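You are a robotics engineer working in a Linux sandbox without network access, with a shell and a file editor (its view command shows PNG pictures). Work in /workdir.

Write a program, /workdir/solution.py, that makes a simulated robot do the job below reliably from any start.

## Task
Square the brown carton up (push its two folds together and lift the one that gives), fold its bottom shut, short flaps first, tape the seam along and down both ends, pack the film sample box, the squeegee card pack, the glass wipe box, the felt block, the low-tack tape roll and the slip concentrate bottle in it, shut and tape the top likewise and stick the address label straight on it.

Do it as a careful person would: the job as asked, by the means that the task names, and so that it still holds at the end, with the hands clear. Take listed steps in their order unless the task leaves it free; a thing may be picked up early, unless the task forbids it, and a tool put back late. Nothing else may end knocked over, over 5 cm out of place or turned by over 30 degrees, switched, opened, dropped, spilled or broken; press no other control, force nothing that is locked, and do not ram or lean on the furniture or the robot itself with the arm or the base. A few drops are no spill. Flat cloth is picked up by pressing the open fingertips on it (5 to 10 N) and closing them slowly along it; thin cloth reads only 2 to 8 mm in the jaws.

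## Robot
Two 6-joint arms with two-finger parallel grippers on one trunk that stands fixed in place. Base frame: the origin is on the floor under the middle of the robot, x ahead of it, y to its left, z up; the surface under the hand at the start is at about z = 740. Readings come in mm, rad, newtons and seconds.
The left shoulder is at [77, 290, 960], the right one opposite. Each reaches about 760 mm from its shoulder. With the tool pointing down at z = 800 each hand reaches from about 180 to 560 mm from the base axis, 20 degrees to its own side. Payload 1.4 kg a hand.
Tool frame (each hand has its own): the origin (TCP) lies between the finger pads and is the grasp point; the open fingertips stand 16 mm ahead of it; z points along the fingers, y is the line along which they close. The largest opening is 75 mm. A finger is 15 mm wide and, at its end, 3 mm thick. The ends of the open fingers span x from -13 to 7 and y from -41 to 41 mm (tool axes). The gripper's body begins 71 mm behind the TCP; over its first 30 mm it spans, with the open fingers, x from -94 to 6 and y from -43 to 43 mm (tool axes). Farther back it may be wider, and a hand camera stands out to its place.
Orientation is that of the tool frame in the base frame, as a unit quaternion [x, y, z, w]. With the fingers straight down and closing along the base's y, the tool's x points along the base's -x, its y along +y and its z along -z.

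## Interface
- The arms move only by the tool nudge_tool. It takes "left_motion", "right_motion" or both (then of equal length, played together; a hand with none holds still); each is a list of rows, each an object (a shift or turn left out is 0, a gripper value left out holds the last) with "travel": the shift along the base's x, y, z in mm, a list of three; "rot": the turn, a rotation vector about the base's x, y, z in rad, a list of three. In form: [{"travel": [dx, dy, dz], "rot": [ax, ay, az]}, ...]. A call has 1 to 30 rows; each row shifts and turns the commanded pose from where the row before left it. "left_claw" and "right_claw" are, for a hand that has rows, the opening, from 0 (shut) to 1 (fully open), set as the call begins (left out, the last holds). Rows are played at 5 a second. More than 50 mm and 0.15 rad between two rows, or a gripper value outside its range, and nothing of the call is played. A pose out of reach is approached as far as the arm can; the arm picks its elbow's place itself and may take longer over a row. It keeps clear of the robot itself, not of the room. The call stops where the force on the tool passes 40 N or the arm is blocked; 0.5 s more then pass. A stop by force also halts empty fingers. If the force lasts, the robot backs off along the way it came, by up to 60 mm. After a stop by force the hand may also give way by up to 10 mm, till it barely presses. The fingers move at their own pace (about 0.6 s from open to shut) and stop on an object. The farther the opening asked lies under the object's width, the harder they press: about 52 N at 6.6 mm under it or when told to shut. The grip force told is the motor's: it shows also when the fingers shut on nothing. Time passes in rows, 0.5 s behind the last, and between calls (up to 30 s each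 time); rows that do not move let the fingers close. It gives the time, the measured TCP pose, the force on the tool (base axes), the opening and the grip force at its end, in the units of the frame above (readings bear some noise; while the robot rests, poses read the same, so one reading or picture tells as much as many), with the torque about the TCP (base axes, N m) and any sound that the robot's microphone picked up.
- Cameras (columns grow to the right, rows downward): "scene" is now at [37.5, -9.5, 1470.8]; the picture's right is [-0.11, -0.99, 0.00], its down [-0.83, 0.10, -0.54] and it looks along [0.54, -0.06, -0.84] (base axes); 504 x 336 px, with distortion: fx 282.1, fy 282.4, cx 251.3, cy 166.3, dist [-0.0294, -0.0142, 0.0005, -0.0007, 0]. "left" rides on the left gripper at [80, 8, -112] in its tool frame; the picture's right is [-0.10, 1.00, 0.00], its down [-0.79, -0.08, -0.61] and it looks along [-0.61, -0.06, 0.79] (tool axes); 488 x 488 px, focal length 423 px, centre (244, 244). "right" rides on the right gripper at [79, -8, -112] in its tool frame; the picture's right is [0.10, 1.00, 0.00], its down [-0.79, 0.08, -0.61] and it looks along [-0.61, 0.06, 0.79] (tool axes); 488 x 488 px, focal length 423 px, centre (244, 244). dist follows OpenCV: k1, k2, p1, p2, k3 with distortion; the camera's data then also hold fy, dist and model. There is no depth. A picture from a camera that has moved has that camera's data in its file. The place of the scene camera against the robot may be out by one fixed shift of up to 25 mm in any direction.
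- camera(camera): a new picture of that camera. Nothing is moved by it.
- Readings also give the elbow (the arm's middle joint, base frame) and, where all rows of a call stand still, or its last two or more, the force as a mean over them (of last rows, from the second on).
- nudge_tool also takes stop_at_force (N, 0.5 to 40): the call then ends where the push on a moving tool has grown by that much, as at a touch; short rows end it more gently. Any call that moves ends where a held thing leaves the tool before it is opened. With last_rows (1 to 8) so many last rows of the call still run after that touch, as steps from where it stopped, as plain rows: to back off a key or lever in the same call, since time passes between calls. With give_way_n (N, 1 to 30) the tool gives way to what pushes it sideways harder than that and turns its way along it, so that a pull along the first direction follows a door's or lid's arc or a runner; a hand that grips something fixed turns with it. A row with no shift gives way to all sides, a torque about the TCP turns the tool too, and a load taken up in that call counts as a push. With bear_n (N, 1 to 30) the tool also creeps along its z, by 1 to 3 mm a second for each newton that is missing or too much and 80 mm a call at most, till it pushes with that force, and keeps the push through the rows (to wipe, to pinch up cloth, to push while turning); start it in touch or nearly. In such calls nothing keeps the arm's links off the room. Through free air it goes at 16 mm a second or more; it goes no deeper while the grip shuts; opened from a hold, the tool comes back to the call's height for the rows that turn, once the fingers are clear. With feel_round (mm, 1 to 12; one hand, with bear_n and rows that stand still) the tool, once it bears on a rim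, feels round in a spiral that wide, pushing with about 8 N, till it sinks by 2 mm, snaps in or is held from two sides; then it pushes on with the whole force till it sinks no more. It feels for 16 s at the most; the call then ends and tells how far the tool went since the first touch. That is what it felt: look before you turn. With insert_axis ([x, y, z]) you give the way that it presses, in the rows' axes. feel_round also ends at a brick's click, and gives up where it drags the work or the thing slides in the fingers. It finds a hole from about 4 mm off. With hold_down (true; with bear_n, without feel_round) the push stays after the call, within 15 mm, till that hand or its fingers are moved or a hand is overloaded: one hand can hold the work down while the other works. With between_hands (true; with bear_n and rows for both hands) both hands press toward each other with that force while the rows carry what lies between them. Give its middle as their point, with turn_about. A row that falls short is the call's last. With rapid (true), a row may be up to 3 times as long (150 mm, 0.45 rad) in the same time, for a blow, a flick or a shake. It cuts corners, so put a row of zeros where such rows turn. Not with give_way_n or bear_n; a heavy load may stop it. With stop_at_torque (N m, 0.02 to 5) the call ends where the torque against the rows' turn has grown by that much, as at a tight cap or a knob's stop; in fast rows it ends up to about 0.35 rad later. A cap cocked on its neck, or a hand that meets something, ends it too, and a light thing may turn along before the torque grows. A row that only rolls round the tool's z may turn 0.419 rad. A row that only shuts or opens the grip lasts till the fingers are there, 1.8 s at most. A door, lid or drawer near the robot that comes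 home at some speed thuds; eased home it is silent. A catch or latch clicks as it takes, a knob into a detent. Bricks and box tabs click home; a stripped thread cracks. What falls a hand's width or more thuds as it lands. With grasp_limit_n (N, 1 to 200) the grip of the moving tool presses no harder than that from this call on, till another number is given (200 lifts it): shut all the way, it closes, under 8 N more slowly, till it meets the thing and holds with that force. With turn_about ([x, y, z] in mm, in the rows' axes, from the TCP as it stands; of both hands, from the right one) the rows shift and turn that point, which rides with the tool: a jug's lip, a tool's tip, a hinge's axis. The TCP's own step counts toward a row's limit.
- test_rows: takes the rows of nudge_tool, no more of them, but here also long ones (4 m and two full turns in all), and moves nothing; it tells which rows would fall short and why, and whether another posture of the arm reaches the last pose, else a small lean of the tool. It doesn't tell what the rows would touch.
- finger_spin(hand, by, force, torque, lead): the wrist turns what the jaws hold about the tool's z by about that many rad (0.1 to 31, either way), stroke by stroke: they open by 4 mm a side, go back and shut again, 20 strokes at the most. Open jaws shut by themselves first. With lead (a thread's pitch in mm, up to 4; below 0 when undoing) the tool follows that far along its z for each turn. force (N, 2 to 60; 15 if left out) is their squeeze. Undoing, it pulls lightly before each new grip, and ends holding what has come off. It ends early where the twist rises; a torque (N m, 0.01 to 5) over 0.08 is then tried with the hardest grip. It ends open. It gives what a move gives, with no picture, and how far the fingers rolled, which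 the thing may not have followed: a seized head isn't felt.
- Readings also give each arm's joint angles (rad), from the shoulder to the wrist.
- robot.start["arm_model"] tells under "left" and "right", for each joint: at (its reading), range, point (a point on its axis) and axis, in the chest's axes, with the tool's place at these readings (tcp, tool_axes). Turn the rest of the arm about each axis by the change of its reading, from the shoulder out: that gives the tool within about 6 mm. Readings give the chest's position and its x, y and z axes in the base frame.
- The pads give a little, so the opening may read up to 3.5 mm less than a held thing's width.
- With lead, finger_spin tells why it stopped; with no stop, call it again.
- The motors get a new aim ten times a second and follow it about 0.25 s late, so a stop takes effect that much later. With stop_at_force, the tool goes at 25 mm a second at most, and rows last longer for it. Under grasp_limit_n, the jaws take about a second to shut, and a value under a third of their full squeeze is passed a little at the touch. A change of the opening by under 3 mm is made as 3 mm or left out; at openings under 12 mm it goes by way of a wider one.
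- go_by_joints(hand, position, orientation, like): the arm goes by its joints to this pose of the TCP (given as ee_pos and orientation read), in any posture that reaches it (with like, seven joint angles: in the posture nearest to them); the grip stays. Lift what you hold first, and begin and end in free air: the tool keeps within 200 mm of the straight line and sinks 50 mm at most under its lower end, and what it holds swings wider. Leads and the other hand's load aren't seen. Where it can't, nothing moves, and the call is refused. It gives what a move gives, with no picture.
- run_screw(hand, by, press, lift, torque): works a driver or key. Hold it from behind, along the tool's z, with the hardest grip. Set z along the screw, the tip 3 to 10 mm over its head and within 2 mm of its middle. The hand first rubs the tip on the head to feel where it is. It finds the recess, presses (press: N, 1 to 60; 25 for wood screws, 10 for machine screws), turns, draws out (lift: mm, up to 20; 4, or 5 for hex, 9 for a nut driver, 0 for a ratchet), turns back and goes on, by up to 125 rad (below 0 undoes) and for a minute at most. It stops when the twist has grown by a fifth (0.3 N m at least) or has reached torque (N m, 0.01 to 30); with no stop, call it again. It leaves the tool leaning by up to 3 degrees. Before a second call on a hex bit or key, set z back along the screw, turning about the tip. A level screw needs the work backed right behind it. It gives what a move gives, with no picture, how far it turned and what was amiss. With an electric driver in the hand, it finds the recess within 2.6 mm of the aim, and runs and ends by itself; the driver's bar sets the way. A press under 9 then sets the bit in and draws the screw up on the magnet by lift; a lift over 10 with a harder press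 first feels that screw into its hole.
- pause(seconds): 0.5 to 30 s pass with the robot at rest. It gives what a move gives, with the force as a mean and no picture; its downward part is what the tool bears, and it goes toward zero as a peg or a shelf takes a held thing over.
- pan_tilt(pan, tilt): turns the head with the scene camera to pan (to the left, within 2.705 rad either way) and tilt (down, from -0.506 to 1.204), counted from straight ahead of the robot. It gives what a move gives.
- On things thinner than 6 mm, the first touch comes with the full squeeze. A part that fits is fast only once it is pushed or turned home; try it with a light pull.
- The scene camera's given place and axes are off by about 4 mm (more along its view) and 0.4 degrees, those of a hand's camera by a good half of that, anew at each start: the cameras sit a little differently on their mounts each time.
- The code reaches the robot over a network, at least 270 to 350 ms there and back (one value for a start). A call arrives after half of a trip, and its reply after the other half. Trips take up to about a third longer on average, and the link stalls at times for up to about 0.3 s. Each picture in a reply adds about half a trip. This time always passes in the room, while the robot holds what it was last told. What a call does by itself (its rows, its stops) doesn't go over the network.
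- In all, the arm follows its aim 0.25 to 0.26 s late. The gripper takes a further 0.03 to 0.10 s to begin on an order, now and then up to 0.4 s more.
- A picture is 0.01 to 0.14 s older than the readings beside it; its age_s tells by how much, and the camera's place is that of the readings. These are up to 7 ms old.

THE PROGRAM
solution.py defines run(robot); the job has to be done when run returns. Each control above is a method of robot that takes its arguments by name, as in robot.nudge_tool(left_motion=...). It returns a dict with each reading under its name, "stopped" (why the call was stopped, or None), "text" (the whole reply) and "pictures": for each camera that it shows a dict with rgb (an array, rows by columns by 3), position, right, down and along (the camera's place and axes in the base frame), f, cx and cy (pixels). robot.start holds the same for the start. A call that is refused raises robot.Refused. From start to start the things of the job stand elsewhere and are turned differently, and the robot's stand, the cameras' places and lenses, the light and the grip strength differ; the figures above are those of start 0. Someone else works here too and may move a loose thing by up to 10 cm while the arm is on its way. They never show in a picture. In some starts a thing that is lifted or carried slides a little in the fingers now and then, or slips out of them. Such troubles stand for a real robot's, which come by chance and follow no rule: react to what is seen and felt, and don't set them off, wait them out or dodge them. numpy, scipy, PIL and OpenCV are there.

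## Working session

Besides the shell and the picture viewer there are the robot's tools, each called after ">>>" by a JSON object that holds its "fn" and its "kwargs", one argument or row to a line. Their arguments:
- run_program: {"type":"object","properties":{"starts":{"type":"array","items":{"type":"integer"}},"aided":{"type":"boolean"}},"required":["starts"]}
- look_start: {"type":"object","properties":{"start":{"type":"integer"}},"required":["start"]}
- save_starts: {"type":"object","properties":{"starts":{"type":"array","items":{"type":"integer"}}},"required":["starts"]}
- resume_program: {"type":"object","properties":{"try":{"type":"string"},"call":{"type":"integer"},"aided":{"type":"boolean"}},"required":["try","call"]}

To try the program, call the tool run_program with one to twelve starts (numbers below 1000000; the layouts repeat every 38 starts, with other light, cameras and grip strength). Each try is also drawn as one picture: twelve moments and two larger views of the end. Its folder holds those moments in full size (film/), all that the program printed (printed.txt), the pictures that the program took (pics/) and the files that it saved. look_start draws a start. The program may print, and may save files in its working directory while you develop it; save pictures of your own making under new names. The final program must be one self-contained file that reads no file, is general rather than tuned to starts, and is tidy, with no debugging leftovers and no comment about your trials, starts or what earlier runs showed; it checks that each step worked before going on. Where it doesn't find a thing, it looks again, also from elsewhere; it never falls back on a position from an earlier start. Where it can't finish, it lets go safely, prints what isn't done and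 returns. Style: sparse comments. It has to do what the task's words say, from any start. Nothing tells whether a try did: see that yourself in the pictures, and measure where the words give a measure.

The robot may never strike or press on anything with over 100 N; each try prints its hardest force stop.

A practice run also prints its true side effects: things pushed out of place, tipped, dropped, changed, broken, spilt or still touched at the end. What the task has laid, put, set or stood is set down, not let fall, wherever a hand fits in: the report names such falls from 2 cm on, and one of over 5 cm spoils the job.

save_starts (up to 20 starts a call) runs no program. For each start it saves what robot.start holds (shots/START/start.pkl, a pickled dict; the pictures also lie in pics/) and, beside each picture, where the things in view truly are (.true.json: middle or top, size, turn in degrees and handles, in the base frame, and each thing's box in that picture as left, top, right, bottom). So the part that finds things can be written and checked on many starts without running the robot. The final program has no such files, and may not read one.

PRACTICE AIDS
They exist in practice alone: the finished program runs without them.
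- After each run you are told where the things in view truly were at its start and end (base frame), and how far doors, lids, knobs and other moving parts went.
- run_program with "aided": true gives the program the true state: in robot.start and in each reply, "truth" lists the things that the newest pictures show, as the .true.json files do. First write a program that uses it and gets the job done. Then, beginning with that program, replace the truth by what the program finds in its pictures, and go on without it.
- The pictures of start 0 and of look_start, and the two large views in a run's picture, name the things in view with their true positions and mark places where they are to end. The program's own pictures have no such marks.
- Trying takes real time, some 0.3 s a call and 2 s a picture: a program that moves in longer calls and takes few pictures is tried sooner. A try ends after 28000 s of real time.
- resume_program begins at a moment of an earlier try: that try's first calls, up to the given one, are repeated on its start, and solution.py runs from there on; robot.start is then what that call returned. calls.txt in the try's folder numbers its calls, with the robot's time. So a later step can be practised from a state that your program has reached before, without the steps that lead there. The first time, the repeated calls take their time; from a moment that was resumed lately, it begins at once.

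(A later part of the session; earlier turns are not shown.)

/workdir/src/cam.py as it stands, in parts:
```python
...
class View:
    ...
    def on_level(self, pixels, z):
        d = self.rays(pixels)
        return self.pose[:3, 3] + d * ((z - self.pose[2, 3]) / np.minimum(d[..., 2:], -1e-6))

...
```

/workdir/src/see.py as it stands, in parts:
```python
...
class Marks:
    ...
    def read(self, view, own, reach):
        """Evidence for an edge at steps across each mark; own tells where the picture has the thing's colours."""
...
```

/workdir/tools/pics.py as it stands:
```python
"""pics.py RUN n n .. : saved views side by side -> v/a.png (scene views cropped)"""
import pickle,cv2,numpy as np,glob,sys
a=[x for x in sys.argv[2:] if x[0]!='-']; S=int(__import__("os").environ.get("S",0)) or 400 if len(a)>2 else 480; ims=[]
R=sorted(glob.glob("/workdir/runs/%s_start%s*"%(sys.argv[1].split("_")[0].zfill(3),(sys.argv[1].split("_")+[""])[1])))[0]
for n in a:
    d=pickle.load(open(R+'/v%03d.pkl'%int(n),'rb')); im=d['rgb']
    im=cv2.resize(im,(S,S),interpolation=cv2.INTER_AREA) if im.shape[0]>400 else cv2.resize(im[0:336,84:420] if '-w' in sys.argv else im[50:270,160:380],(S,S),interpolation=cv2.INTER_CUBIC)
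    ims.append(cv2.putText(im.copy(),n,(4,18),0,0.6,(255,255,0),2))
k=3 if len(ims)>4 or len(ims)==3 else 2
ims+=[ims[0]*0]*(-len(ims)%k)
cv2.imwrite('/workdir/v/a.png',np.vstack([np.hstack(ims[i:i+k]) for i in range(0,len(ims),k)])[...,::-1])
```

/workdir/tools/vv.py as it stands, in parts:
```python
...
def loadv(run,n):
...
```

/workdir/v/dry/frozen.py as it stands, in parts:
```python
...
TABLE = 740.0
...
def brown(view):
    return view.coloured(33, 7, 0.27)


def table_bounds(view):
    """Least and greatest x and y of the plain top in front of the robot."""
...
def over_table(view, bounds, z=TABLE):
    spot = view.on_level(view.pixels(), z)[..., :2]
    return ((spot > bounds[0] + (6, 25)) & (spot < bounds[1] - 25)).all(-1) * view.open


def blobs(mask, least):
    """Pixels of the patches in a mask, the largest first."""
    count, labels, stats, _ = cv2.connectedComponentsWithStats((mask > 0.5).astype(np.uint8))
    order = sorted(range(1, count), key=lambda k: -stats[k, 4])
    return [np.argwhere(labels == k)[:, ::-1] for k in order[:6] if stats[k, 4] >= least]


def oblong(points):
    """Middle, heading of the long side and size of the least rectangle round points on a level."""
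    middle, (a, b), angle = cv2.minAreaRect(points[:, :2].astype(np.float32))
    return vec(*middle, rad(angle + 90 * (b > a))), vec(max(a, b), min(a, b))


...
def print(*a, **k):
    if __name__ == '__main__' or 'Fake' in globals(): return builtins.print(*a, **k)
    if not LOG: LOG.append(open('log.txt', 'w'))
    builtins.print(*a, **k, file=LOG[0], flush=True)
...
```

```bash
cd /workdir; cat src/find.py; sed -n 95,186p src/see.py
```

```text
# ---------------------------------------------------------------- finding things

def brown(view):
    return view.coloured(33, 7, 0.27)


def table_bounds(view):
    """Least and greatest x and y of the plain top in front of the robot."""
    x, y = np.arange(150, 1100, 4.0), np.arange(-800, 801, 4.0)
    pixels = view.project(np.stack(np.meshgrid(x, y, [TABLE], indexing='ij'), -1)[:, :, 0])
    strange = (sample(view.saturation, pixels) > 0.18) | (abs(np.log(sample(view.light, pixels))) > 0.55)
    seen = sample(view.open, pixels) * view.inside(pixels) + 1e-6
    rows = np.average(strange[:, abs(y) < 480], 1, seen[:, abs(y) < 480]) > 0.8
    near, far = x[rows & (x < 400)].max(initial=185), x[rows & (x > 600)].min(initial=1100)
    columns = np.average(strange[(x > near) & (x < far)], 0, seen[(x > near) & (x < far)]) > 0.88
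    return np.array([(near, y[columns & (y < -350)].max(initial=-700)), (far, y[columns & (y > 350)].min(initial=700))])


def over_table(view, bounds, z=TABLE):
    spot = view.on_level(view.pixels(), z)[..., :2]
    return ((spot > bounds[0] + (6, 25)) & (spot < bounds[1] - 25)).all(-1) * view.open


def blobs(mask, least):
    """Pixels of the patches in a mask, the largest first."""
    count, labels, stats, _ = cv2.connectedComponentsWithStats((mask > 0.5).astype(np.uint8))
    order = sorted(range(1, count), key=lambda k: -stats[k, 4])
    return [np.argwhere(labels == k)[:, ::-1] for k in order[:6] if stats[k, 4] >= least]


def oblong(points):
    """Middle, heading of the long side and size of the least rectangle round points on a level."""
    middle, (a, b), angle = cv2.minAreaRect(points[:, :2].astype(np.float32))
    return vec(*middle, rad(angle + 90 * (b > a))), vec(max(a, b), min(a, b))


def slot_contrast(view, B):
    slots = np.concatenate([np.linspace(*line.corners(), 20) for line in flat_carton(B)[-3:-1]])
    light = sample(view.light, view.project(slots[:, None] + np.arange(-14, 15, 2)[:, None] * B[:3, 0]))
    return float(np.median(1 - light.min(1) / np.median(light, 1)))


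def spot_flat(view, free):
    """Place and heading of the flat carton, or None."""
    own = brown(view)
    solid = cv2.morphologyEx(cv2.morphologyEx(own * free, cv2.MORPH_CLOSE, np.ones((4, 4))), cv2.MORPH_OPEN, np.ones((15, 15)))
    for blob in blobs(solid, 3000):
        guess = oblong(view.on_level(blob, TABLE + 10))[0]

        def shape(x):
            return flat_carton(lying(*x).pose)
        best = search(view, own, shape, [guess + (0, 0, rad(a)) for a in (0, -6, 6, -14, 14, 90)], 40)[0]
        best = max((best, best + (0, 0, math.pi)), key=lambda x: slot_contrast(view, lying(*x).pose))
        x, share, _ = fit(view, own, shape, best, (15, 15, 0.1), (4, 2))
        if cover(view, own, shape(x))[1] > 0.85:
            return x
    return None


def spot_poster(view, bounds):
    """Solids round the white sheet that leans at the back of the table."""
    beside = view.on_level(view.pixels(), TABLE)[..., 1]
    white = cv2.morphologyEx(view.white(), cv2.MORPH_CLOSE, np.ones((3, 3))) * (beside > bounds[0, 1]) * (beside < bounds[1, 1])
    for blob in blobs(cv2.morphologyEx(white, cv2.MORPH_OPEN, np.ones((2, 2))), 2500):
        spots = view.on_level(blob, TABLE)
        foot = spots[spots[:, 0] < np.percentile(spots[:, 0], 3) + 40]
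        if foot[:, 0].min() > 450:
            def shape(x):
                return [cuboid(*block(level(*x[:3]) @ pose(R=rot(EY, x[3])), (0, -x[4] / 2, 0), (4, x[4] / 2, x[5])))]
            low, high = np.percentile(foot, (1, 99), axis=0)
            guess = (low[0], (low[1] + high[1]) / 2, 0, 0.2, high[1] - low[1], 320)
            x = fit(view, paper(view), shape, guess, (15, 15, 0.05, 0.15, 25, 60), (10, 6, 3, 1.5))[0]
            print('   poster', x.round(2).tolist()) #DEV
            return [block(level(*x[:3]) @ pose(R=rot(EY, x[3])), (-4, -x[4] / 2 - 4, -20), (120, x[4] / 2 + 4, x[5] + 10))]
    return []


def read_flaps(view, own, box, keys):
    """The angles of these flaps at which the borders between the carton's boards best follow the picture's edges."""
    left, top, wide, high = cv2.boundingRect(view.paint(corners_of(box.moved(box.pose, flaps={key: -0.3 for key in keys}).prisms()), 4).astype(np.uint8))
    window = np.s_[top:top + high, left:left + wide]
    rays, clear, own = view.rays(view.pixels()[window]).reshape(-1, 3), view.open[window], own[window]
    colour = view.balanced[window] / np.median(view.light[window][own >= 0.4 * own.max()])
    down, across = (np.linalg.norm(ndimage.gaussian_filter(colour, (0.8, 0.8, 0), order), axis=-1) for order in ((1, 0, 0), (0, 1, 0)))
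    slope = np.hypot(down, across) + 1e-6
    sharp = ramp(slope - ndimage.median_filter(slope, 9), 0, 0.05)
    down, across = ((g / slope * sharp - 0.2) * clear for g in (down, across))
    plain = 0.25 * (own * ramp(colour.max(-1), 0.5, 0.75) - 0.9 - 0.7 * sharp) * clear

    def depth(solid):
        return cast(view.pose[:3, 3], rays, [cuboid(*solid)])[0].reshape(high, wide)
    angles = {key: np.radians(range(-10, 101 if key[0] in SHORT else 91, 5)) for key in keys}
    layers = {key: [depth(box.moved(box.pose, flaps={key: a}).flap(*key)) for a in angles[key]] for key in keys}
    fixed = [np.full((high, wide), 1e5)] + [depth(solid) for solid in box.solids(but=keys)]
    ground, board = np.min(fixed, 0), np.argmin(fixed, 0) + len(keys) + 1

    def score(picks):
        nearest = np.argmin([ground] + [layers[key][k] for key, k in picks.items()], 0)
        ids = np.where(nearest > 0, nearest, board).astype(np.uint8)
        edges = ((ids[1:] != ids[:-1]) * (down[1:] + down[:-1])).sum() + ((ids[:, 1:] != ids[:, :-1]) * (across[:, 1:] + across[:, :-1])).sum()
        faces = plain[(nearest > 0) & (cv2.morphologyEx(ids, cv2.MORPH_GRADIENT, np.ones((3, 3))) == 0)].sum()
        return edges / 2 + faces - 15 * sum(min(abs(angles[key][k] - box.flaps[key]), 0.6) for key, k in picks.items())
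    picks = {key: int(np.argmin(abs(angles[key] - box.flaps[key]))) for key in keys}
    for key in keys * 2:
        picks[key] = max(range(len(angles[key])), key=lambda k: score({**picks, key: k}))
    view.curves = {key: np.array([score({**picks, key: k}) for k in range(len(angles[key]))]) for key in keys} #DEV
    return {key: angles[key][k] for key, k in picks.items()}


def gun_shape(G):
    return [drum(G @ pose(ROLL), 53.5, -24, 24), cuboid(*block(G, (-153, -30, -15), (-30, -8, 15)))]


def gun_colours(view):
    return np.maximum(view.coloured(2, 9, 0.42), view.coloured(24, 12, 0.55))


def spot_gun(view, free):
    own = gun_colours(view)
    for blob in blobs(own * free, 300)[:3]:
        middle = view.on_level(blob, GUN_LEVEL).mean(0)

        def shape(x):
            return gun_shape(level(*x, GUN_LEVEL))
        best = search(view, own, shape, [(*middle[:2], a) for a in np.radians(range(-180, 180, 10))], 50)[0]
        x, share, _ = fit(view, own, shape, best, (15, 15, 0.15))
        if cover(view, own, shape(x))[1] > 0.7:
            return level(*x, GUN_LEVEL)
    return None


def label_shape(L):
    return [cuboid(L, vec(*LABEL / 2, 0.1))]


def paper(view):
    return cv2.morphologyEx(view.white(), cv2.MORPH_CLOSE, np.ones((5, 5)))


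def spot_label(view, free, z):
    """The label's frame with x away from the robot, or None."""
    own = paper(view) * free
    for blob in blobs(own, 250):
        guess, size = oblong(view.on_level(blob, z))
        if abs(size - LABEL).max() < 22:
            guess[2] = wrap(guess[2], math.pi)
            return level(*fit(view, own, lambda x: label_shape(level(*x, z)), guess, (10, 10, 0.1), (2, 1.2))[0], z)
    return None


def zoom(view, point):
    """Pixels to the millimetre at a point."""
    return view.focal[0] / norm(view.pose[:3, 3] - point)


def good_colours(view, good, point):
    hue = view.coloured(*good.hue)
    own = np.maximum(hue, view.white()) if good.printed else hue
    return cv2.morphologyEx(own.astype(np.float32), cv2.MORPH_CLOSE, np.ones((int(3 + 4 * zoom(view, point)),) * 2))


def spot_good(view, good, free):
    """The pose on the table in which a good fits the picture, or None."""
    found = []
    for blob in blobs(view.coloured(*good.hue) * free, 12)[:3]:
        middle = view.on_level(blob, TABLE + good.size[2] / 2).mean(0)
        own, blur = good_colours(view, good, middle), max(1.2, 1.5 * zoom(view, middle))

        def shape(x):
            return good.shape(level(*x))
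        for start in search(view, own, shape, [(*middle[:2], a) for a in np.radians([0] if good.is_round else range(0, 180, 12))], 30)[:2]:
            x, share, _ = fit(view, own, shape, start, (10, 10, 1e-3 if good.is_round else 0.2), (1.8 * blur, blur))
            found.append((share + cover(view, own, shape(x))[1], level(*x)))
    score, P = max(found, key=lambda f: f[0], default=(0, None))
    view.score = score #DEV
    return P if score > 1.35 else None
        self.ends, self.share, self.kind, self.here, self.across = self.ends[keep], self.share[keep], self.kind[keep], here[keep], across[keep]

    def points(self, corners):
        return corners[self.ends[:, 0]] * (1 - self.share) + corners[self.ends[:, 1]] * self.share

    def offsets(self, pixels):
        return ((pixels - self.here) * self.across).sum(1)

    def read(self, view, own, reach):
        """Evidence for an edge at steps across each mark; own tells where the picture has the thing's colours."""
        step = max(0.5, reach / 30)
        self.steps = np.arange(-reach - 4, reach + 4.01, step)
        line = self.here[:, None] + self.steps[:, None] * self.across[:, None]
        side = 1.2 * self.across[:, None, ::-1] * (1, -1)
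        colour = sum(sample(view.balanced, line + k * side) for k in (-1, 0, 1)) / 3
        mine, k = sample(own.astype(np.float32), line), max(1, round(2.5 / step))
        within, without = np.roll(mine, k, 1), np.roll(mine, -k, 1)
        level = ndimage.maximum_filter1d(colour.max(-1), 2 * k + 1, 1) + 0.5
        slope = np.linalg.norm(ndimage.gaussian_filter1d(colour, max(0.7 / step, 0.7), 1, order=1), axis=-1) / step / level
        dip = ndimage.gaussian_filter1d(colour[..., 0], max(1.6 / step, 1), 1, order=2) / step ** 2 / level
        evidence = np.choose(self.kind[:, None], [slope * within * (1 - 0.8 * without) / 0.05, slope * np.maximum(within, without) / 0.035,
                                                  np.maximum(dip, 0) * np.minimum(np.roll(mine, 2 * k, 1), np.roll(mine, -2 * k, 1)) / 0.004])
        self.clear = ndimage.minimum_filter1d(sample(view.open, line) * view.inside(line, 1), 2 * k + 1, 1)
        peak = evidence / (ndimage.maximum_filter1d(evidence, 2 * k + 1, 1) + 1e-6)
        self.evidence = np.minimum(evidence, 1.0) ** 2 * peak ** 6 * self.clear * step

    def match(self, offsets, spread):
        """Where across each mark the edge is likeliest to be, and how sure that is."""
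        nearness = np.exp(-0.5 * ((self.steps - offsets[:, None]) / spread) ** 2)
        weights = self.evidence * nearness
        total = weights.sum(1)
        return weights @ self.steps / (total + 1e-9), total / (total + 0.25), (self.clear * nearness).sum(1) / nearness.sum(1).clip(1e-9)


def slopes(f, x, steps):
    here = f(x)
    return here, np.column_stack([(f(x + d) - here) / d.sum() for d in np.diag(steps)])


def fit(view, own, shape, guess, spread, blurs=(3.0, 1.5), start=None):
    """Adjust the numbers x till the edges of shape(x) lie on the picture's; gives x, the share of edges found, and x's covariance."""
    x, spread, share, normal = np.array(guess if start is None else start, float), np.asarray(spread, float), 0.0, None
    for blur in blurs:
        marks = Marks(view, shape(x))
        if len(marks.kind) < 8:
            return x, 0.0, np.diag(spread ** 2)
        marks.read(view, own, 3.5 * blur)
        offsets, J = slopes(lambda y: marks.offsets(view.project(marks.points(np.concatenate(corners_of(shape(y)))))), x, 1e-3 * spread)
        for width in blur * vec(1.3, 1.3, 1, 1, 0.8, 0.8, 0.7):
            target, sure, clear = marks.match(offsets, width)
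            weight = sure * np.where(marks.kind == INNER, 0.5, 1.0) / (0.5 + 0.4 * width) ** 2
            normal = (J.T * weight) @ J + np.diag(spread ** -2)
            change = np.linalg.solve(normal, (J.T * weight) @ (target - offsets) + (guess - x) / spread ** 2)
            x, offsets = x + change, offsets + J @ change
        outer = (marks.kind == OUTLINE) * clear
        share = float((np.minimum(sure / 0.75, 1) * outer).sum() / (outer.sum() + 3))
    return x, share, np.linalg.inv(normal)


def support(view, own, parts):
    """How many more of a shape's edges the picture shows than not."""
    marks = Marks(view, parts, 3.0)
    marks.read(view, own, 3)
    _, sure, clear = marks.match(np.zeros(len(marks.kind)), 1.3)
    return float(((sure - np.where(marks.kind == OUTLINE, 0.45, 0.25)) * clear).sum())


def cover(view, own, prisms):
    """How many more pixels of a shape's outline have its colours than not, and their share."""
    mask = view.paint(corners_of(prisms)) * view.open
    return float((mask * (2 * own - 1)).sum()), float((mask * own).sum() / (mask.sum() + 5))


def search(view, own, shape, guesses, reach):
    """Slide each guess (x, y, ...) by up to reach mm to where its outline covers its colours best; the best come first."""
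    gain, found = ((2 * own - 1) * view.open).astype(np.float32), []
    for guess in guesses:
        x = np.array(guess, float)
        for span in (reach, min(reach, 12.0)):
            clouds = corners_of(shape(x))
            middle = np.concatenate(clouds).mean(0)
            J = (view.project(middle + np.eye(3)[:2]) - view.project(middle)).T
            left, top, wide, high = cv2.boundingRect(view.paint(clouds).astype(np.uint8))
            if not wide:
                break
            k = int(min(span * abs(J).max(), 200)) + 1
            window = np.pad(gain, k)[top:top + high + 2 * k, left:left + wide + 2 * k]
            scores = cv2.matchTemplate(window, view.paint(clouds)[top:top + high, left:left + wide], cv2.TM_CCORR)
            scores -= 1e-3 * np.hypot(*np.mgrid[-k:k + 1, -k:k + 1])
            x[:2] = view.on_level(view.project(middle) + cv2.minMaxLoc(scores)[3] - k, middle[2])[:2] - middle[:2] + x[:2]
        found.append((cover(view, own, shape(x))[0], x))
    return [x for _, x in sorted(found, key=lambda a: -a[0])]
```

```bash
cd /workdir; cat tools/dry.py; python3 tools/pics.py 69_41 1 2 >/dev/null; python3 - <<'E'
import cv2
im=cv2.imread('/workdir/v/a.png'); print(im.shape)
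E
```

```text
"""dry.py LAYOUT|CKFILE : run solution.py against a kinematic fake with perfect sight"""
import sys,glob,os
exec(compile(open(os.environ.get('SOL','/workdir/solution.py')).read(),os.environ.get('SOL','/workdir/solution.py'),'exec'))
def layout(s):
    T={}
    for c in ('left','right','scene'): T.update({x['name']:x for x in json.load(open('/workdir/shots/%d/pics/000_%s.true.json'%(s,c)))['things']})
    if 'brown carton' not in T:
        i=T.get('brown carton inside')
        if i: a=rad(i['yaw']); c=vec(*i['top'][:2])+45*vec(-math.sin(a),math.cos(a))
        else:
            i=T['brown carton back wall']; a=heading_of(i['axis'])+math.pi/2; c=vec(*i['centre'][:2])-150*vec(math.cos(a),math.sin(a))
        T['brown carton']=dict(centre=[*c,742],yaw=deg(wrap(a)))
    c=T['brown carton']['centre']
    T.setdefault('red tape gun',dict(centre=[c[0]+24,c[1]-431,769],yaw=0)); T.setdefault('address label',dict(centre=[c[0]+185,c[1]-320,815],yaw=-90))
    for g in all_goods(): T.setdefault(g.name,dict(centre=[c[0]+60,520,750],yaw=0))
    return T
class Fake:
    fake=True; Refused=RuntimeError
    def __init__(s,arg): s.start=pickle.load(open('/workdir/shots/15/start.pkl','rb')); s.t=0; s.n=0; s.arg=arg; s.claw={}; s.w=0; s.firm=False
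    def setup(s,j):
        s.b=b=j.bot; s.j=j; s.held={}; s.was={}
        def survey(*a,**k): j.box.__dict__.update(j.box.settled().__dict__); j.mind_carton(); return True
        def confirm(h,shape,colours,x,spread): return np.array(x,float)
        j.look=lambda *a: None; j.held_label=lambda: j.vantage('left',apply(b.aim('right')@drooping(),[(x,y,0) for x in (0,57) for y in (-38,38)]),['load']) or setattr(s,'stuck',1) or np.eye(4); j.laid_label=lambda: j.retire() or (j.seam('top')@pose((0,29,0)) if getattr(s,'stuck',0) else None); j.survey=survey; j.confirm=confirm; j.take_stock=j.retire; j.find_flat=survey; j.begin=j.retire
        if not s.arg.isdigit(): j.restore(s.arg); b.last=s.reply(0); return
        T=layout(int(s.arg)); W=pickle.load(open('/workdir/v/fixed.pkl','rb'))[int(s.arg)]
        c=T['brown carton']; j.box=lying(*place_of(level(*c['centre'][:2],rad(c['yaw']))@pose((75,0,0)))); survey()
        px=(W['poster'][0][0]@pose(-W['poster'][0][1]*(1,0,1)))[0,3] if W['poster'] else 690; py=c['centre'][1]+20
        j.bounds=np.array([(max(185,px-462),-700),(px+270,py+590)]); b.solids['poster']=[block(level(px,py,0)@pose(R=rot(EY,0.52)),(0,-217,0),(124,217,334))]
        c=T['red tape gun']; j.gun_lies(level(*c['centre'][:2],rad(c['yaw']),GUN_LEVEL))
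        c=T['address label']; j.label_lies(level(*c['centre'][:2],rad(c['yaw']+90),LABEL_LEVEL))
        for g in j.goods: c=T[g.name]; j.place_good(g,level(*c['centre'][:2],rad(c['yaw'])))
    def reply(s,dt):
        s.t+=dt; s.n+=1; r={**s.start,'time_s':s.t,'stopped':None,'text':''}
        for h,a in s.b.arm.items():
            T=arm_points(h,a.joints(a.aim)[0])[4]; r[h+'_ee_pos']=T[:3,3]; r[h+'_orientation']=Rotation.from_matrix(T[:3,:3]).as_quat(); r[h+'_width']=s.width(h,a)
        return r
    def width(s,h,a):
        w=s.claw.get(h,a.opening); j=s.j; p=a.aim[:3,3]
        if w>0: s.held.pop(h,None); s.was[h]=round(w); return w
        if h not in s.held:
            near=[(distances(p[None],[g.solid()])[0]+(0 if s.firm else 99),g.size[1]-1.5) for g in j.goods]+[(distances(p[None],gun_solids(j.gun))[0],21.8),(distances(p[None],j.box.solids())[0]-(22 if s.was.get(h)==60 else 3),3.0)]
            d,x=min(near); s.held[h]=x if d<8 else 0
        return s.held[h]
    def nudge_tool(s,**k):
        s.claw.update({h:75*k[h+'_claw'] for h in SIDES if h+'_claw' in k}); s.firm=k.get('grasp_limit_n',25 if s.firm else 200)<200
        return s.reply(0.9+0.2*len(k.get('left_motion') or k['right_motion']))
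    def pause(s,seconds): return s.reply(seconds)
    def pan_tilt(s,**k): return s.reply(1)
if __name__=='__main__':
  for a in sys.argv[1:]:
    F=Fake(a); t=time.time(); print('==',a)
    try: F.until=os.environ.get('U'); run(F)
    except Trouble as e: print('TROUBLE',e,'after',F.j.done[-1:])
    print('dry: %d calls, %.0f s sim, %.1f s cpu'%(F.n,F.t,time.time()-t))
(480, 960, 3)
```

View /workdir/v/a.png

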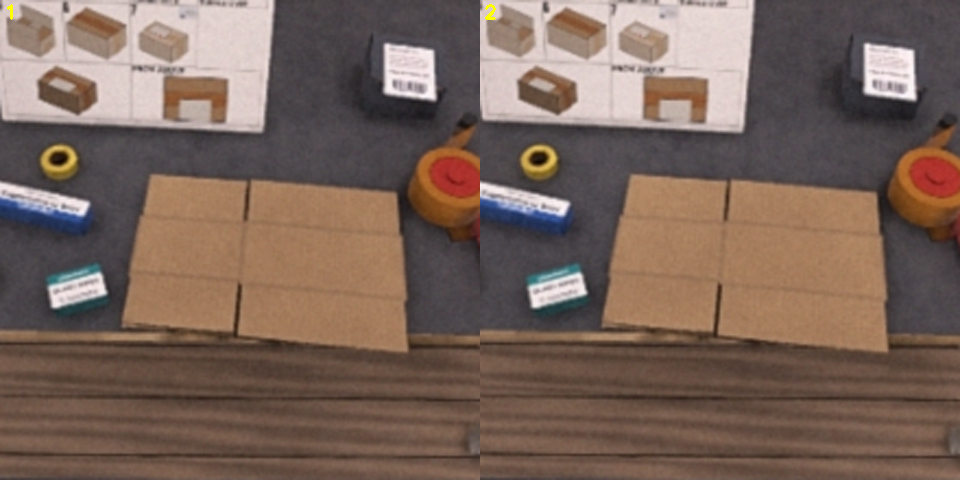

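```bash
cd /workdir; grep -n "def \|^class " src/dev.py | tr '\n' ';' | cut -c1-1800; cat exp/full.py; cat tools/caltest.py | head -30; ls tools
```

```text
7:def _log(self, hands):;18:def things(r):;22:def snap(b, cam='scene', note='', show='carton'):;33:class Counted:;34:    def __init__(s, r): s.r = r; s.start = r.start; s.Refused = r.Refused;35:    def __getattr__(s, n):;37:        def g(**k):;41:def devbot(robot, start=None):;61:def _arm(d):;63:def ck(b, note=''):;67:def tip(p, R): return pose(np.asarray(p, float) - R @ vec(0, 0, 16), R);68:def live(b, keys='wall'):;76:def true_carton(r):;81:def look(h, target, d, dist, up):;86:def save_view(b, h, name):;92:def gun_true(r):;95:def gunpose(B, s, z, lam):;98:def extra(b):;100:def box_true(r):;117:def boxline(b, r=None):;122:def state(b, note=''):;124:def scene(b):;127:def true_world(b, start=None):;139:def see_box(b):;150:def print(*a, **k):;154:class DevJob(Job):;155:    def __init__(s, robot):;168:    def restore(s, f):;173:    def ck(s, t=''):;179:    def saw(s, name, v):;184:    def calibrated(s, S):;189:    def truebox(s):;192:    def surveyed(s, v, box, share, cov, sup):;200:    def confirmed(s, v, parts, share, cov): print('   confirm v%d %.2f %.2f' % (s.shots, share, cov), np.concatenate(corners_of(parts)).mean(0).round());201:    def stocked(s, g, P, v):;204:    def rep(s, S, t):;206:    def tipnote(s): s.note('tips');207:    def shot(s, t, h='right'):;210:    def note(s, t):;212:    def troubled(s, name, why, attempt):;
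UNTIL=None
def run(robot):
    j=DevJob(robot)
    if j.done: patch(j)
    try:
        left=j.work(getattr(robot,'until',None) if j.fake else UNTIL)
        if not j.fake: builtins.print('left:',left[:2]); after(j)
    except Exception as e:
        if j.fake: raise
        import traceback; print(traceback.format_exc()[-700:]); builtins.print('FAILED after', j.done[-1:], repr(e)[:100])
import sys
exec(open('/workdir/tools/vv.py').read().split("if __name__")[0].split('def edges')[0])
R=sys.argv[1]
for n in map(int,sys.argv[2:]):
    v=loadv(R,n); c=v.d['truth'].get('brown carton') 
    if v.box is None: continue
    S=Sighting(v,v.box.pose,70 if v.d['name']!='scene' else 10); B=v.pose@S.relative
    print(n,v.d['name'],S.good,'%.2f'%S.share,'%.2f'%cover(v,brown(v),flat_carton(B))[1],'box',(place_of(v.box.pose)*(1,1,57.3)).round(),'d',(twist(inv(v.box.pose)@B)*(1,1,1,57,57,57)).round(1))
caltest.py
dry.py
dryall.sh
e
ed.py
fitcal.py
flaptest.py
labelmap.py
labelmap2.py
last.sh
layouts.py
lg
lib.py
mk.sh
mont.py
pics.py
spotmap.py
up.py
vv.py
```

```bash
cd /workdir; sed -n 5,21p src/dev.py; sed -n 33,40p src/dev.py; sed -n 148,216p src/dev.py; sed -n 1,60p src/see.py; head -20 tools/vv.py
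```

```text
T0 = time.time()
QUIET = [False]
def _log(self, hands):
    L = self.last
    for h in hands:
        if QUIET[0]: break
        T = self.at(h); a = self.aim(h)
        print('  [%.1f] %s p%s e%s r%s F%s w%.1f' % (L['time_s'], h[0], T[:3, 3].round(0).astype(int), (T[:3, 3] - a[:3, 3]).round(1), np.degrees(rotvec(T @ inv(a))).round(0).astype(int), self.push(h), L[h + '_width']))
    extra = [l for l in L['text'].split('\n') if not any(l.startswith(k) for k in ('time_s', 'left_', 'right_', 'chest', 'head pan', 'left joints', 'right joints'))]
    extra = [l for l in extra if l and not l.startswith('stops so far')]
    if VERBOSE[0] > 1: print('RAW', ' '.join('%s lead %s F%s' % (h[0], (self.arm[h].sent[:3, 3] - self.reading(h)[:3, 3]).round(), L[h + '_contact_force']) for h in SIDES))
    if L['stopped'] or extra: print('   >> [%.1f]' % L['time_s'], ' / '.join(extra)[:300])
Bot.log = _log
def things(r):
    t = r.get('truth') or []
    t = t['things'] if isinstance(t, dict) else t
    return {x['name']: x for x in t}
class Counted:
    def __init__(s, r): s.r = r; s.start = r.start; s.Refused = r.Refused
    def __getattr__(s, n):
        f = getattr(s.r, n)
        def g(**k):
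            NCALL[0] += 1
            return f(**k)
        return g
import builtins
LOG = []
def print(*a, **k):
    if __name__ == '__main__' or 'Fake' in globals(): return builtins.print(*a, **k)
    if not LOG: LOG.append(open('log.txt', 'w'))
    builtins.print(*a, **k, file=LOG[0], flush=True)
class DevJob(Job):
    def __init__(s, robot):
        s.fake = type(robot).__name__ == 'Fake'; QUIET[0] = True
        robot = robot if s.fake else Counted(robot)
        Job.__init__(s, robot); s.gauge = np.eye(4); s.shots = 0; s.T = {}
        S = robot.start
        if s.fake: return robot.setup(s)
        if S['time_s'] > 0:
            import glob, os
            c = []
            for f in glob.glob('/workdir/runs/*/ck_*.pkl'):
                t, x, y = map(float, os.path.basename(f)[:-4].split('_')[1:4])
                if -0.5 < S['time_s'] - t < 15 and abs(x - S['left_joint angles'][0]) < 0.01 and abs(y - S['right_ee_pos'][0]) < 1.5: c.append((abs(S['time_s'] - t) // 2, -os.path.getmtime(f), f))
            print('resume', min(c)[2]); s.restore(min(c)[2])
    def restore(s, f):
        d = pickle.load(open(f, 'rb')); b = s.bot
        for h in SIDES: b.arm[h].__dict__.update(d['arm'][h])
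        b.solids = d['solids']; s.__dict__.update(d['job']); s.box = Carton(None, 0); s.box.__dict__.update(d['box']); s.mind_carton()
        for g, e in zip(s.goods, d['goods']): g.pose = e['pose']; g.__dict__.update({k: v for k, v in e.items() if k not in g.__dict__})
    def ck(s, t=''):
        if s.fake: return print('CK', t, '%.0fs' % s.bot.last['time_s'], 'cpu %.0f' % time.process_time())
        b = s.bot; L = b.last
        d = dict(arm={h: a.__dict__ for h, a in b.arm.items()}, solids=b.solids, box=s.box.__dict__, goods=[g.__dict__ for g in s.goods], job={k: v for k, v in s.__dict__.items() if k not in ('bot', 'box', 'goods', 'fake', 'shots')})
        pickle.dump(d, open('ck_%.1f_%.3f_%.1f_%s.pkl' % (L['time_s'], L['left_joint angles'][0], L['right_ee_pos'][0], t.replace(' ', '-')), 'wb'))
        print('CK', t, '%.0fs' % L['time_s'], 'call +%d' % NCALL[0], 'cpu %.0f' % time.process_time())
    def saw(s, name, v):
        if s.fake: return
        s.shots += 1; s.T.update(things(s.bot.last))
        pickle.dump(dict(rgb=v.rgb.astype(np.uint8), open=np.packbits(v.open > 0), pose=v.pose, focal=v.focal, centre=v.centre, dist=v.dist, truth=things(s.bot.last), gauge=s.gauge, name=name,
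                         box=s.box and dict(s.box.__dict__), taped=s.taped, at={h: s.bot.at(h) for h in SIDES}, w={h: s.bot.width(h) for h in SIDES}, gun=s.gun), open('v%03d.pkl' % s.shots, 'wb'))
    def calibrated(s, S):
        c = s.T.get('brown carton'); print('cal', [round(e.left) for _, _, e in S], s.scene_error[:3], len(s.places))
        if c:
            t = level(*c['centre'][:2], rad(c['yaw'])) @ pose((75, 0, 0)); m = place_of(s.box.pose)
            s.gauge = pose(np.r_[m[:2] - t[:2, 3], 0]); print('gauge', s.gauge[:2, 3], deg(wrap(m[2] - rad(c['yaw']))))
    def truebox(s):
        B, th = box_true(s.bot.last)
        return (None, th) if B is None else (s.gauge @ B, th)
    def surveyed(s, v, box, share, cov, sup):
        B, th = s.truebox(); o = 'survey v%d %.0fs %.2f %.2f %d at %d,%d,%d y%d sh%d' % (s.shots, s.bot.last['time_s'], share, cov, sup, *box.pose[:3, 3], deg(heading_of(box.pose[:3, 0])), deg(box.shear))
        T = things(s.bot.last); fl = {k: deg(a) for k, a in box.flaps.items()}
        if B is not None: o += ' | err %s r%s sh%.0f' % ((box.pose[:3, 3] - B[:3, 3]).round().astype(int), np.degrees(rotvec(box.pose @ inv(B))).round().astype(int), deg(box.shear - th))
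        for k, a in fl.items():
            x = T.get('brown carton %s %s flap' % k)
            if k[1] not in s.taped and (abs(a) > 4 or x and abs(x['now']) > 4): o += ' %s%s%d/%s' % (k[0][0].upper(), k[1][0], a, '%d' % x['now'] if x else '?')
        print(o)
    def confirmed(s, v, parts, share, cov): print('   confirm v%d %.2f %.2f' % (s.shots, share, cov), np.concatenate(corners_of(parts)).mean(0).round())
    def stocked(s, g, P, v):
        x = s.T.get(g.name)
        print('   stock v%d' % s.shots, g.name[:5], '%.2f' % v.score, 'MISSING' if P is None else P[:2, 3].round().astype(int), '' if P is None or not x else 'err %s %.0f' % ((P[:2, 3] - apply(s.gauge, x['centre'])[:2]).round(), 0 if g.is_round else deg(wrap(heading_of(P[:3, 0]) - rad(x['yaw']), math.pi))))
    def rep(s, S, t):
        if not s.fake: print('  roll', t, s.roller(S).round(0), 'F', (s.bot.push('right') @ S[:3, :3]).round(0), boxline(s.bot)[:22])
    def tipnote(s): s.note('tips')
    def shot(s, t, h='right'):
        if s.fake: return
        b = s.bot; s.look(h); print('   ' + t, 'v%d' % s.shots, 'w', b.width(h))
    def note(s, t):
        if not s.fake: state(s.bot, '   ' + t + ''.join(' %s%s' % (h[0], np.round(s.bot.last[h + '_contact_force']).astype(int)) for h in SIDES) * VERBOSE[0])
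    def troubled(s, name, why, attempt):
        if s.fake: raise why
        builtins.print('TROUBLE %.0fs' % s.bot.last['time_s'], name, str(why)[:90]); s.ck('trouble')
        if attempt >= MAXTRY[0]: raise RuntimeError('too many')
MAXTRY = [3]


# ---------------------------------------------------------------- matching shapes to pictures

class Prism:
    """A convex solid: a counter-clockwise polygon drawn out along the z of its frame."""

    def __init__(self, T, polygon, low, high):
        self.pose, self.polygon, self.levels = T, np.asarray(polygon, float), (low, high)

    def corners(self):
        return apply(self.pose, [(x, y, z) for z in self.levels for x, y in self.polygon])

    def planes(self):
        side = np.roll(self.polygon, -1, 0) - self.polygon
        normals = np.r_[np.c_[side[:, 1], -side[:, 0], 0 * side[:, 0]] / np.linalg.norm(side, axis=1)[:, None], [-EZ, EZ]] @ self.pose[:3, :3].T
        return normals, (normals * self.corners()[[*range(len(side)), 0, -1]]).sum(1)

    def edges(self):
        """Two corners and two faces for each edge."""
        n = len(self.polygon)
        return [edge for i in range(n) for edge in ((i, (i + 1) % n, i, n), (n + i, n + (i + 1) % n, i, n + 1), (i, n + i, (i - 1) % n, i))]


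def cuboid(T, half):
    return Prism(T, half[:2] * np.array([(-1, -1), (1, -1), (1, 1), (-1, 1)]), -half[2], half[2])


def drum(T, radius, low, high):
    a = np.arange(20) * math.pi / 10
    return Prism(T, 1.008 * radius * np.c_[np.cos(a), np.sin(a)], low, high)


class Groove:
    """A dark line on a surface."""

    def __init__(self, T, a, b):
        self.ends = apply(T, [a, b])

    def corners(self):
        return self.ends


def corners_of(prisms):
    return [p.corners() for p in prisms]


def cast(origin, rays, prisms):
    """For each ray how far along it the first solid is met, and the normal there."""
    best, normal = np.full(len(rays), np.inf), np.zeros((len(rays), 3))
    for prism in prisms:
        normals, offsets = prism.planes()
        rate = rays @ normals.T
        t = (offsets - normals @ origin) / np.where(abs(rate) < 1e-9, 1e-9, rate)
        enter = np.where(rate < 0, t, -np.inf)
        hit = (enter.max(1) < np.minimum(np.where(rate >= 0, t, np.inf).min(1), best)) & (enter.max(1) > 0)
        best[hit], normal[hit] = enter.max(1)[hit], normals[enter.argmax(1)[hit]]
    return best, normal


"""vv.py RUN n n n [-t] [-m] : crops of saved views round the carton -> v/a.png (t: true box overlay, m: mask)"""
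import sys,glob,os
exec(open('/workdir/tools/lib.py').read())
def loadv(run,n):
    d=pickle.load(open(glob.glob('/workdir/runs/%03d_*'%int(run))[0]+'/v%03d.pkl'%int(n),'rb')) if str(run).isdigit() else pickle.load(open('%s/v%03d.pkl'%(run,int(n)),'rb'))
    P=d['pose']; v=View(dict(rgb=d['rgb'],right=P[:3,0],along=P[:3,2],position=P[:3,3],f=d['focal'][0],fy=d['focal'][1],cx=d['centre'][0],cy=d['centre'][1],dist=d['dist']))
    v.open=np.unpackbits(d['open'])[:v.open.size].reshape(v.open.shape).astype(np.float32); v.d=d
    v.box=None
    if d['box']: v.box=Carton(None,0); v.box.__dict__.update(d['box'])
    B,th=box_true({'truth':list(d['truth'].values())}); v.true=None
    if B is not None:
        v.true=Carton(d['gauge']@B,th); v.known=[]
        if v.box: v.true.flaps.update(v.box.flaps)
        for k in v.true.flaps:
            x=d['truth'].get('brown carton %s %s flap'%k)
            if x: v.true.flaps[k]=rad(x['now']); v.known.append(k)
    return v
def edges(parts):
    out=[]
    for p in parts:
```

```bash
cd /workdir; sed -n 60,94p src/see.py; sed -n 1,87p src/cam.py | grep -v '^$'; cat > /tmp/t.py <<'E'
import sys
exec(open('/workdir/tools/vv.py').read().split('def edges')[0])
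v=loadv('runs/069_start41',1); b=table_bounds(v); print(b)
own=brown(v); free=over_table(v,b)
solid = cv2.morphologyEx(cv2.morphologyEx(own * free, cv2.MORPH_CLOSE, np.ones((4, 4))), cv2.MORPH_OPEN, np.ones((15, 15)))
for blob in blobs(solid,3000): print(oblong(v.on_level(blob,TABLE+10)))
E
python3 /tmp/t.py
```

```text
OUTLINE, INNER, GROOVE = range(3)


class Marks:
    """Points along the edges of a shape that a view should show, as blends of the shape's corners."""

    def __init__(self, view, parts, spacing=4.0):
        eye, corners, rows, start = view.pose[:3, 3], np.concatenate(corners_of(parts)), [], 0
        pixels, prisms = view.project(corners), [part for part in parts if isinstance(part, Prism)]
        for prism in prisms:
            normals, offsets = prism.planes()
            front, own = normals @ eye > offsets, pixels[start:start + 2 * len(prism.polygon)]
            width = np.min([np.ptp(prism.polygon, axis=0).min(), np.ptp(prism.levels)]) * view.focal[0] / norm(corners[start] - eye)
            for a, b, f, g in prism.edges():
                if front[f] != front[g] or front[f] and normals[f] @ normals[g] < 0.7 and width > 4:
                    n = min(int(norm(own[a] - own[b]) / spacing + 0.7), 150)
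                    rows += [(start + a, start + b, (i + 0.5) / n, 0, *own.mean(0)) for i in range(n)]
            start += len(own)
        for a in range(start, len(corners), 2):
            n = min(int(norm(pixels[a] - pixels[a + 1]) / spacing), 150)
            rows += [(a, a + 1, (i + 0.5) / n, 1, 0, 0) for i in range(n)]
        rows = np.array(rows).reshape(-1, 6)
        self.ends, self.share = rows[:, :2].astype(int), rows[:, 2:3]
        points = self.points(corners)
        here = view.project(points)
        along = view.project(points + 0.01 * (corners[self.ends[:, 1]] - corners[self.ends[:, 0]])) - here
        across = along[:, ::-1] * (1, -1) / (np.linalg.norm(along, axis=1)[:, None] + 1e-9)
        across *= np.where((across * (here - rows[:, 4:])).sum(1) < 0, -1, 1)[:, None]
        depth = apply(inv(view.pose), points)[:, 2]
        seen = (cast(eye, points - eye, prisms)[0] > 1 - 2.5 / np.maximum(depth, 1)) & view.inside(here, -40) & (depth > 30)
        (near, facet), (far, beyond) = (cast(eye, view.rays(here + k * across), prisms) for k in (-2.0, 2.0))
        flush = ((facet * beyond).sum(1) > 0.97) & (abs(np.minimum(far, 1e4) - depth) < 0.025 * depth)
        self.kind = np.where(rows[:, 3] > 0, GROOVE, np.where(np.isinf(far), OUTLINE, INNER))
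        keep = seen & (~flush | (self.kind == GROOVE))
# ---------------------------------------------------------------- pictures
def sample(image, pixels):
    m = np.asarray(pixels, np.float32).reshape(-1, 1, 2)
    out = [cv2.remap(image, m[i:i + 30000], None, cv2.INTER_LINEAR, borderMode=cv2.BORDER_REPLICATE) for i in range(0, len(m), 30000)]
    return np.concatenate(out).reshape(np.shape(pixels)[:-1] + image.shape[2:])
def ramp(x, zero, one):
    return np.clip((x - zero) / (one - zero), 0, 1)
class View:
    """A picture with its camera's lens and pose (x right, y down, z along), and colours relative to the table's."""
    def __init__(self, picture):
        self.rgb = np.asarray(picture['rgb'], np.float32)
        x, z = unit(picture['right']), unit(picture['along'])
        x = unit(x - z * (x @ z))
        self.pose = pose(picture['position'], np.column_stack([x, np.cross(z, x), z]))
        self.focal = vec(picture['f'], picture.get('fy', picture['f']))
        self.centre = vec(picture['cx'], picture['cy'])
        self.dist = np.asarray(picture.get('dist', np.zeros(5)), float)
        self.size = vec(self.rgb.shape[1], self.rgb.shape[0])
        self.open = np.ones(self.rgb.shape[:2], np.float32)
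        self.balanced = (self.rgb + 2) / self.grey()
        self.hue, self.saturation, self.light = cv2.split(cv2.cvtColor(cv2.GaussianBlur(self.balanced, (0, 0), 0.7), cv2.COLOR_RGB2HSV))
    def grey(self):
        pixels = self.pixels()[::4, ::4].reshape(-1, 2)
        colours = cv2.blur(self.rgb, (3, 3))[::4, ::4].reshape(-1, 3) + 2
        plain = (colours.min(1) > 0.7 * colours.max(1)) & (colours.max(1) < 170)
        plain &= (abs(self.on_level(pixels, TABLE)[:, :2] - (520, 0)) < (330, 620)).all(1)
        return np.median(colours[plain], 0) if plain.sum() > 100 else np.full(3, 64, np.float32)
    def pixels(self):
        return np.stack(np.meshgrid(np.arange(self.size[0]), np.arange(self.size[1])), -1)
    def coloured(self, hue, width, saturation):
        glare = ramp(cv2.blur(self.rgb, (3, 3)).max(-1), 235, 252)
        off = abs(wrap(self.hue - hue - 7 * glare * (hue < 60), 360)) - 7 * glare
        return ramp(off, 1.4 * width, width) * ramp(self.saturation * (1 + 0.3 * glare), 0.7 * saturation, saturation) * ramp(self.light, 0.25, 0.45)
    def white(self):
        return ramp(self.light, 1.45, 1.9) * ramp(self.saturation, 0.32, 0.22)
    def bend(self, u):
        k1, k2, p1, p2, k3 = self.dist
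        x, y = u[..., 0], u[..., 1]
        r = np.minimum(x * x + y * y, 2.0)
        return np.stack([x * k + 2 * p1 * x * y + p2 * (r + 2 * x * x), y * k + p1 * (r + 2 * y * y) + 2 * p2 * x * y], -1)
    def project(self, points, camera=None):
        c = apply(inv(self.pose if camera is None else camera), points)
        return self.bend(c[..., :2] / np.maximum(c[..., 2:], 1.0)) * self.focal + self.centre
    def rays(self, pixels):
        d = (np.asarray(pixels, float) - self.centre) / self.focal
        u = d.copy()
        for _ in range(8 * self.dist.any()):
            u += d - self.bend(u)
        return np.concatenate([u, np.ones_like(u[..., :1])], -1) @ self.pose[:3, :3].T
    def on_level(self, pixels, z):
        d = self.rays(pixels)
        return self.pose[:3, 3] + d * ((z - self.pose[2, 3]) / np.minimum(d[..., 2:], -1e-6))
    def inside(self, pixels, border=2):
        return ((pixels >= border) & (pixels <= self.size - 1 - border)).all(-1)
    def paint(self, clouds, grow=0):
        """Where in the picture the convex hulls of these sets of points lie."""
        mask = np.zeros(self.rgb.shape[:2], np.uint8)
        for points in clouds:
            corners = np.round(8 * np.clip(self.project(points), -3000, 3000)).astype(np.int32)
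            cv2.fillConvexPoly(mask, cv2.convexHull(corners), 1, shift=3)
        return cv2.dilate(mask, np.ones((2 * grow + 1,) * 2, np.uint8)).astype(np.float32)
    def hide_balls(self, centres, radii):
        depth = apply(inv(self.pose), centres)[:, 2]
        for c, z, r, p in zip(centres, depth, radii, self.project(centres)):
            if z > r + 20 and self.inside(p, -150):
                slant = norm(c - self.pose[:3, 3]) / z
                cv2.circle(self.open, tuple(int(a) for a in p), int(r * slant * self.focal[0] / z + 1), 0, -1)
[[ 382. -700.]
 [1100.  600.]]
(array([ 499.7, -102.2,    1.5]), array([390.2, 259. ]))
```

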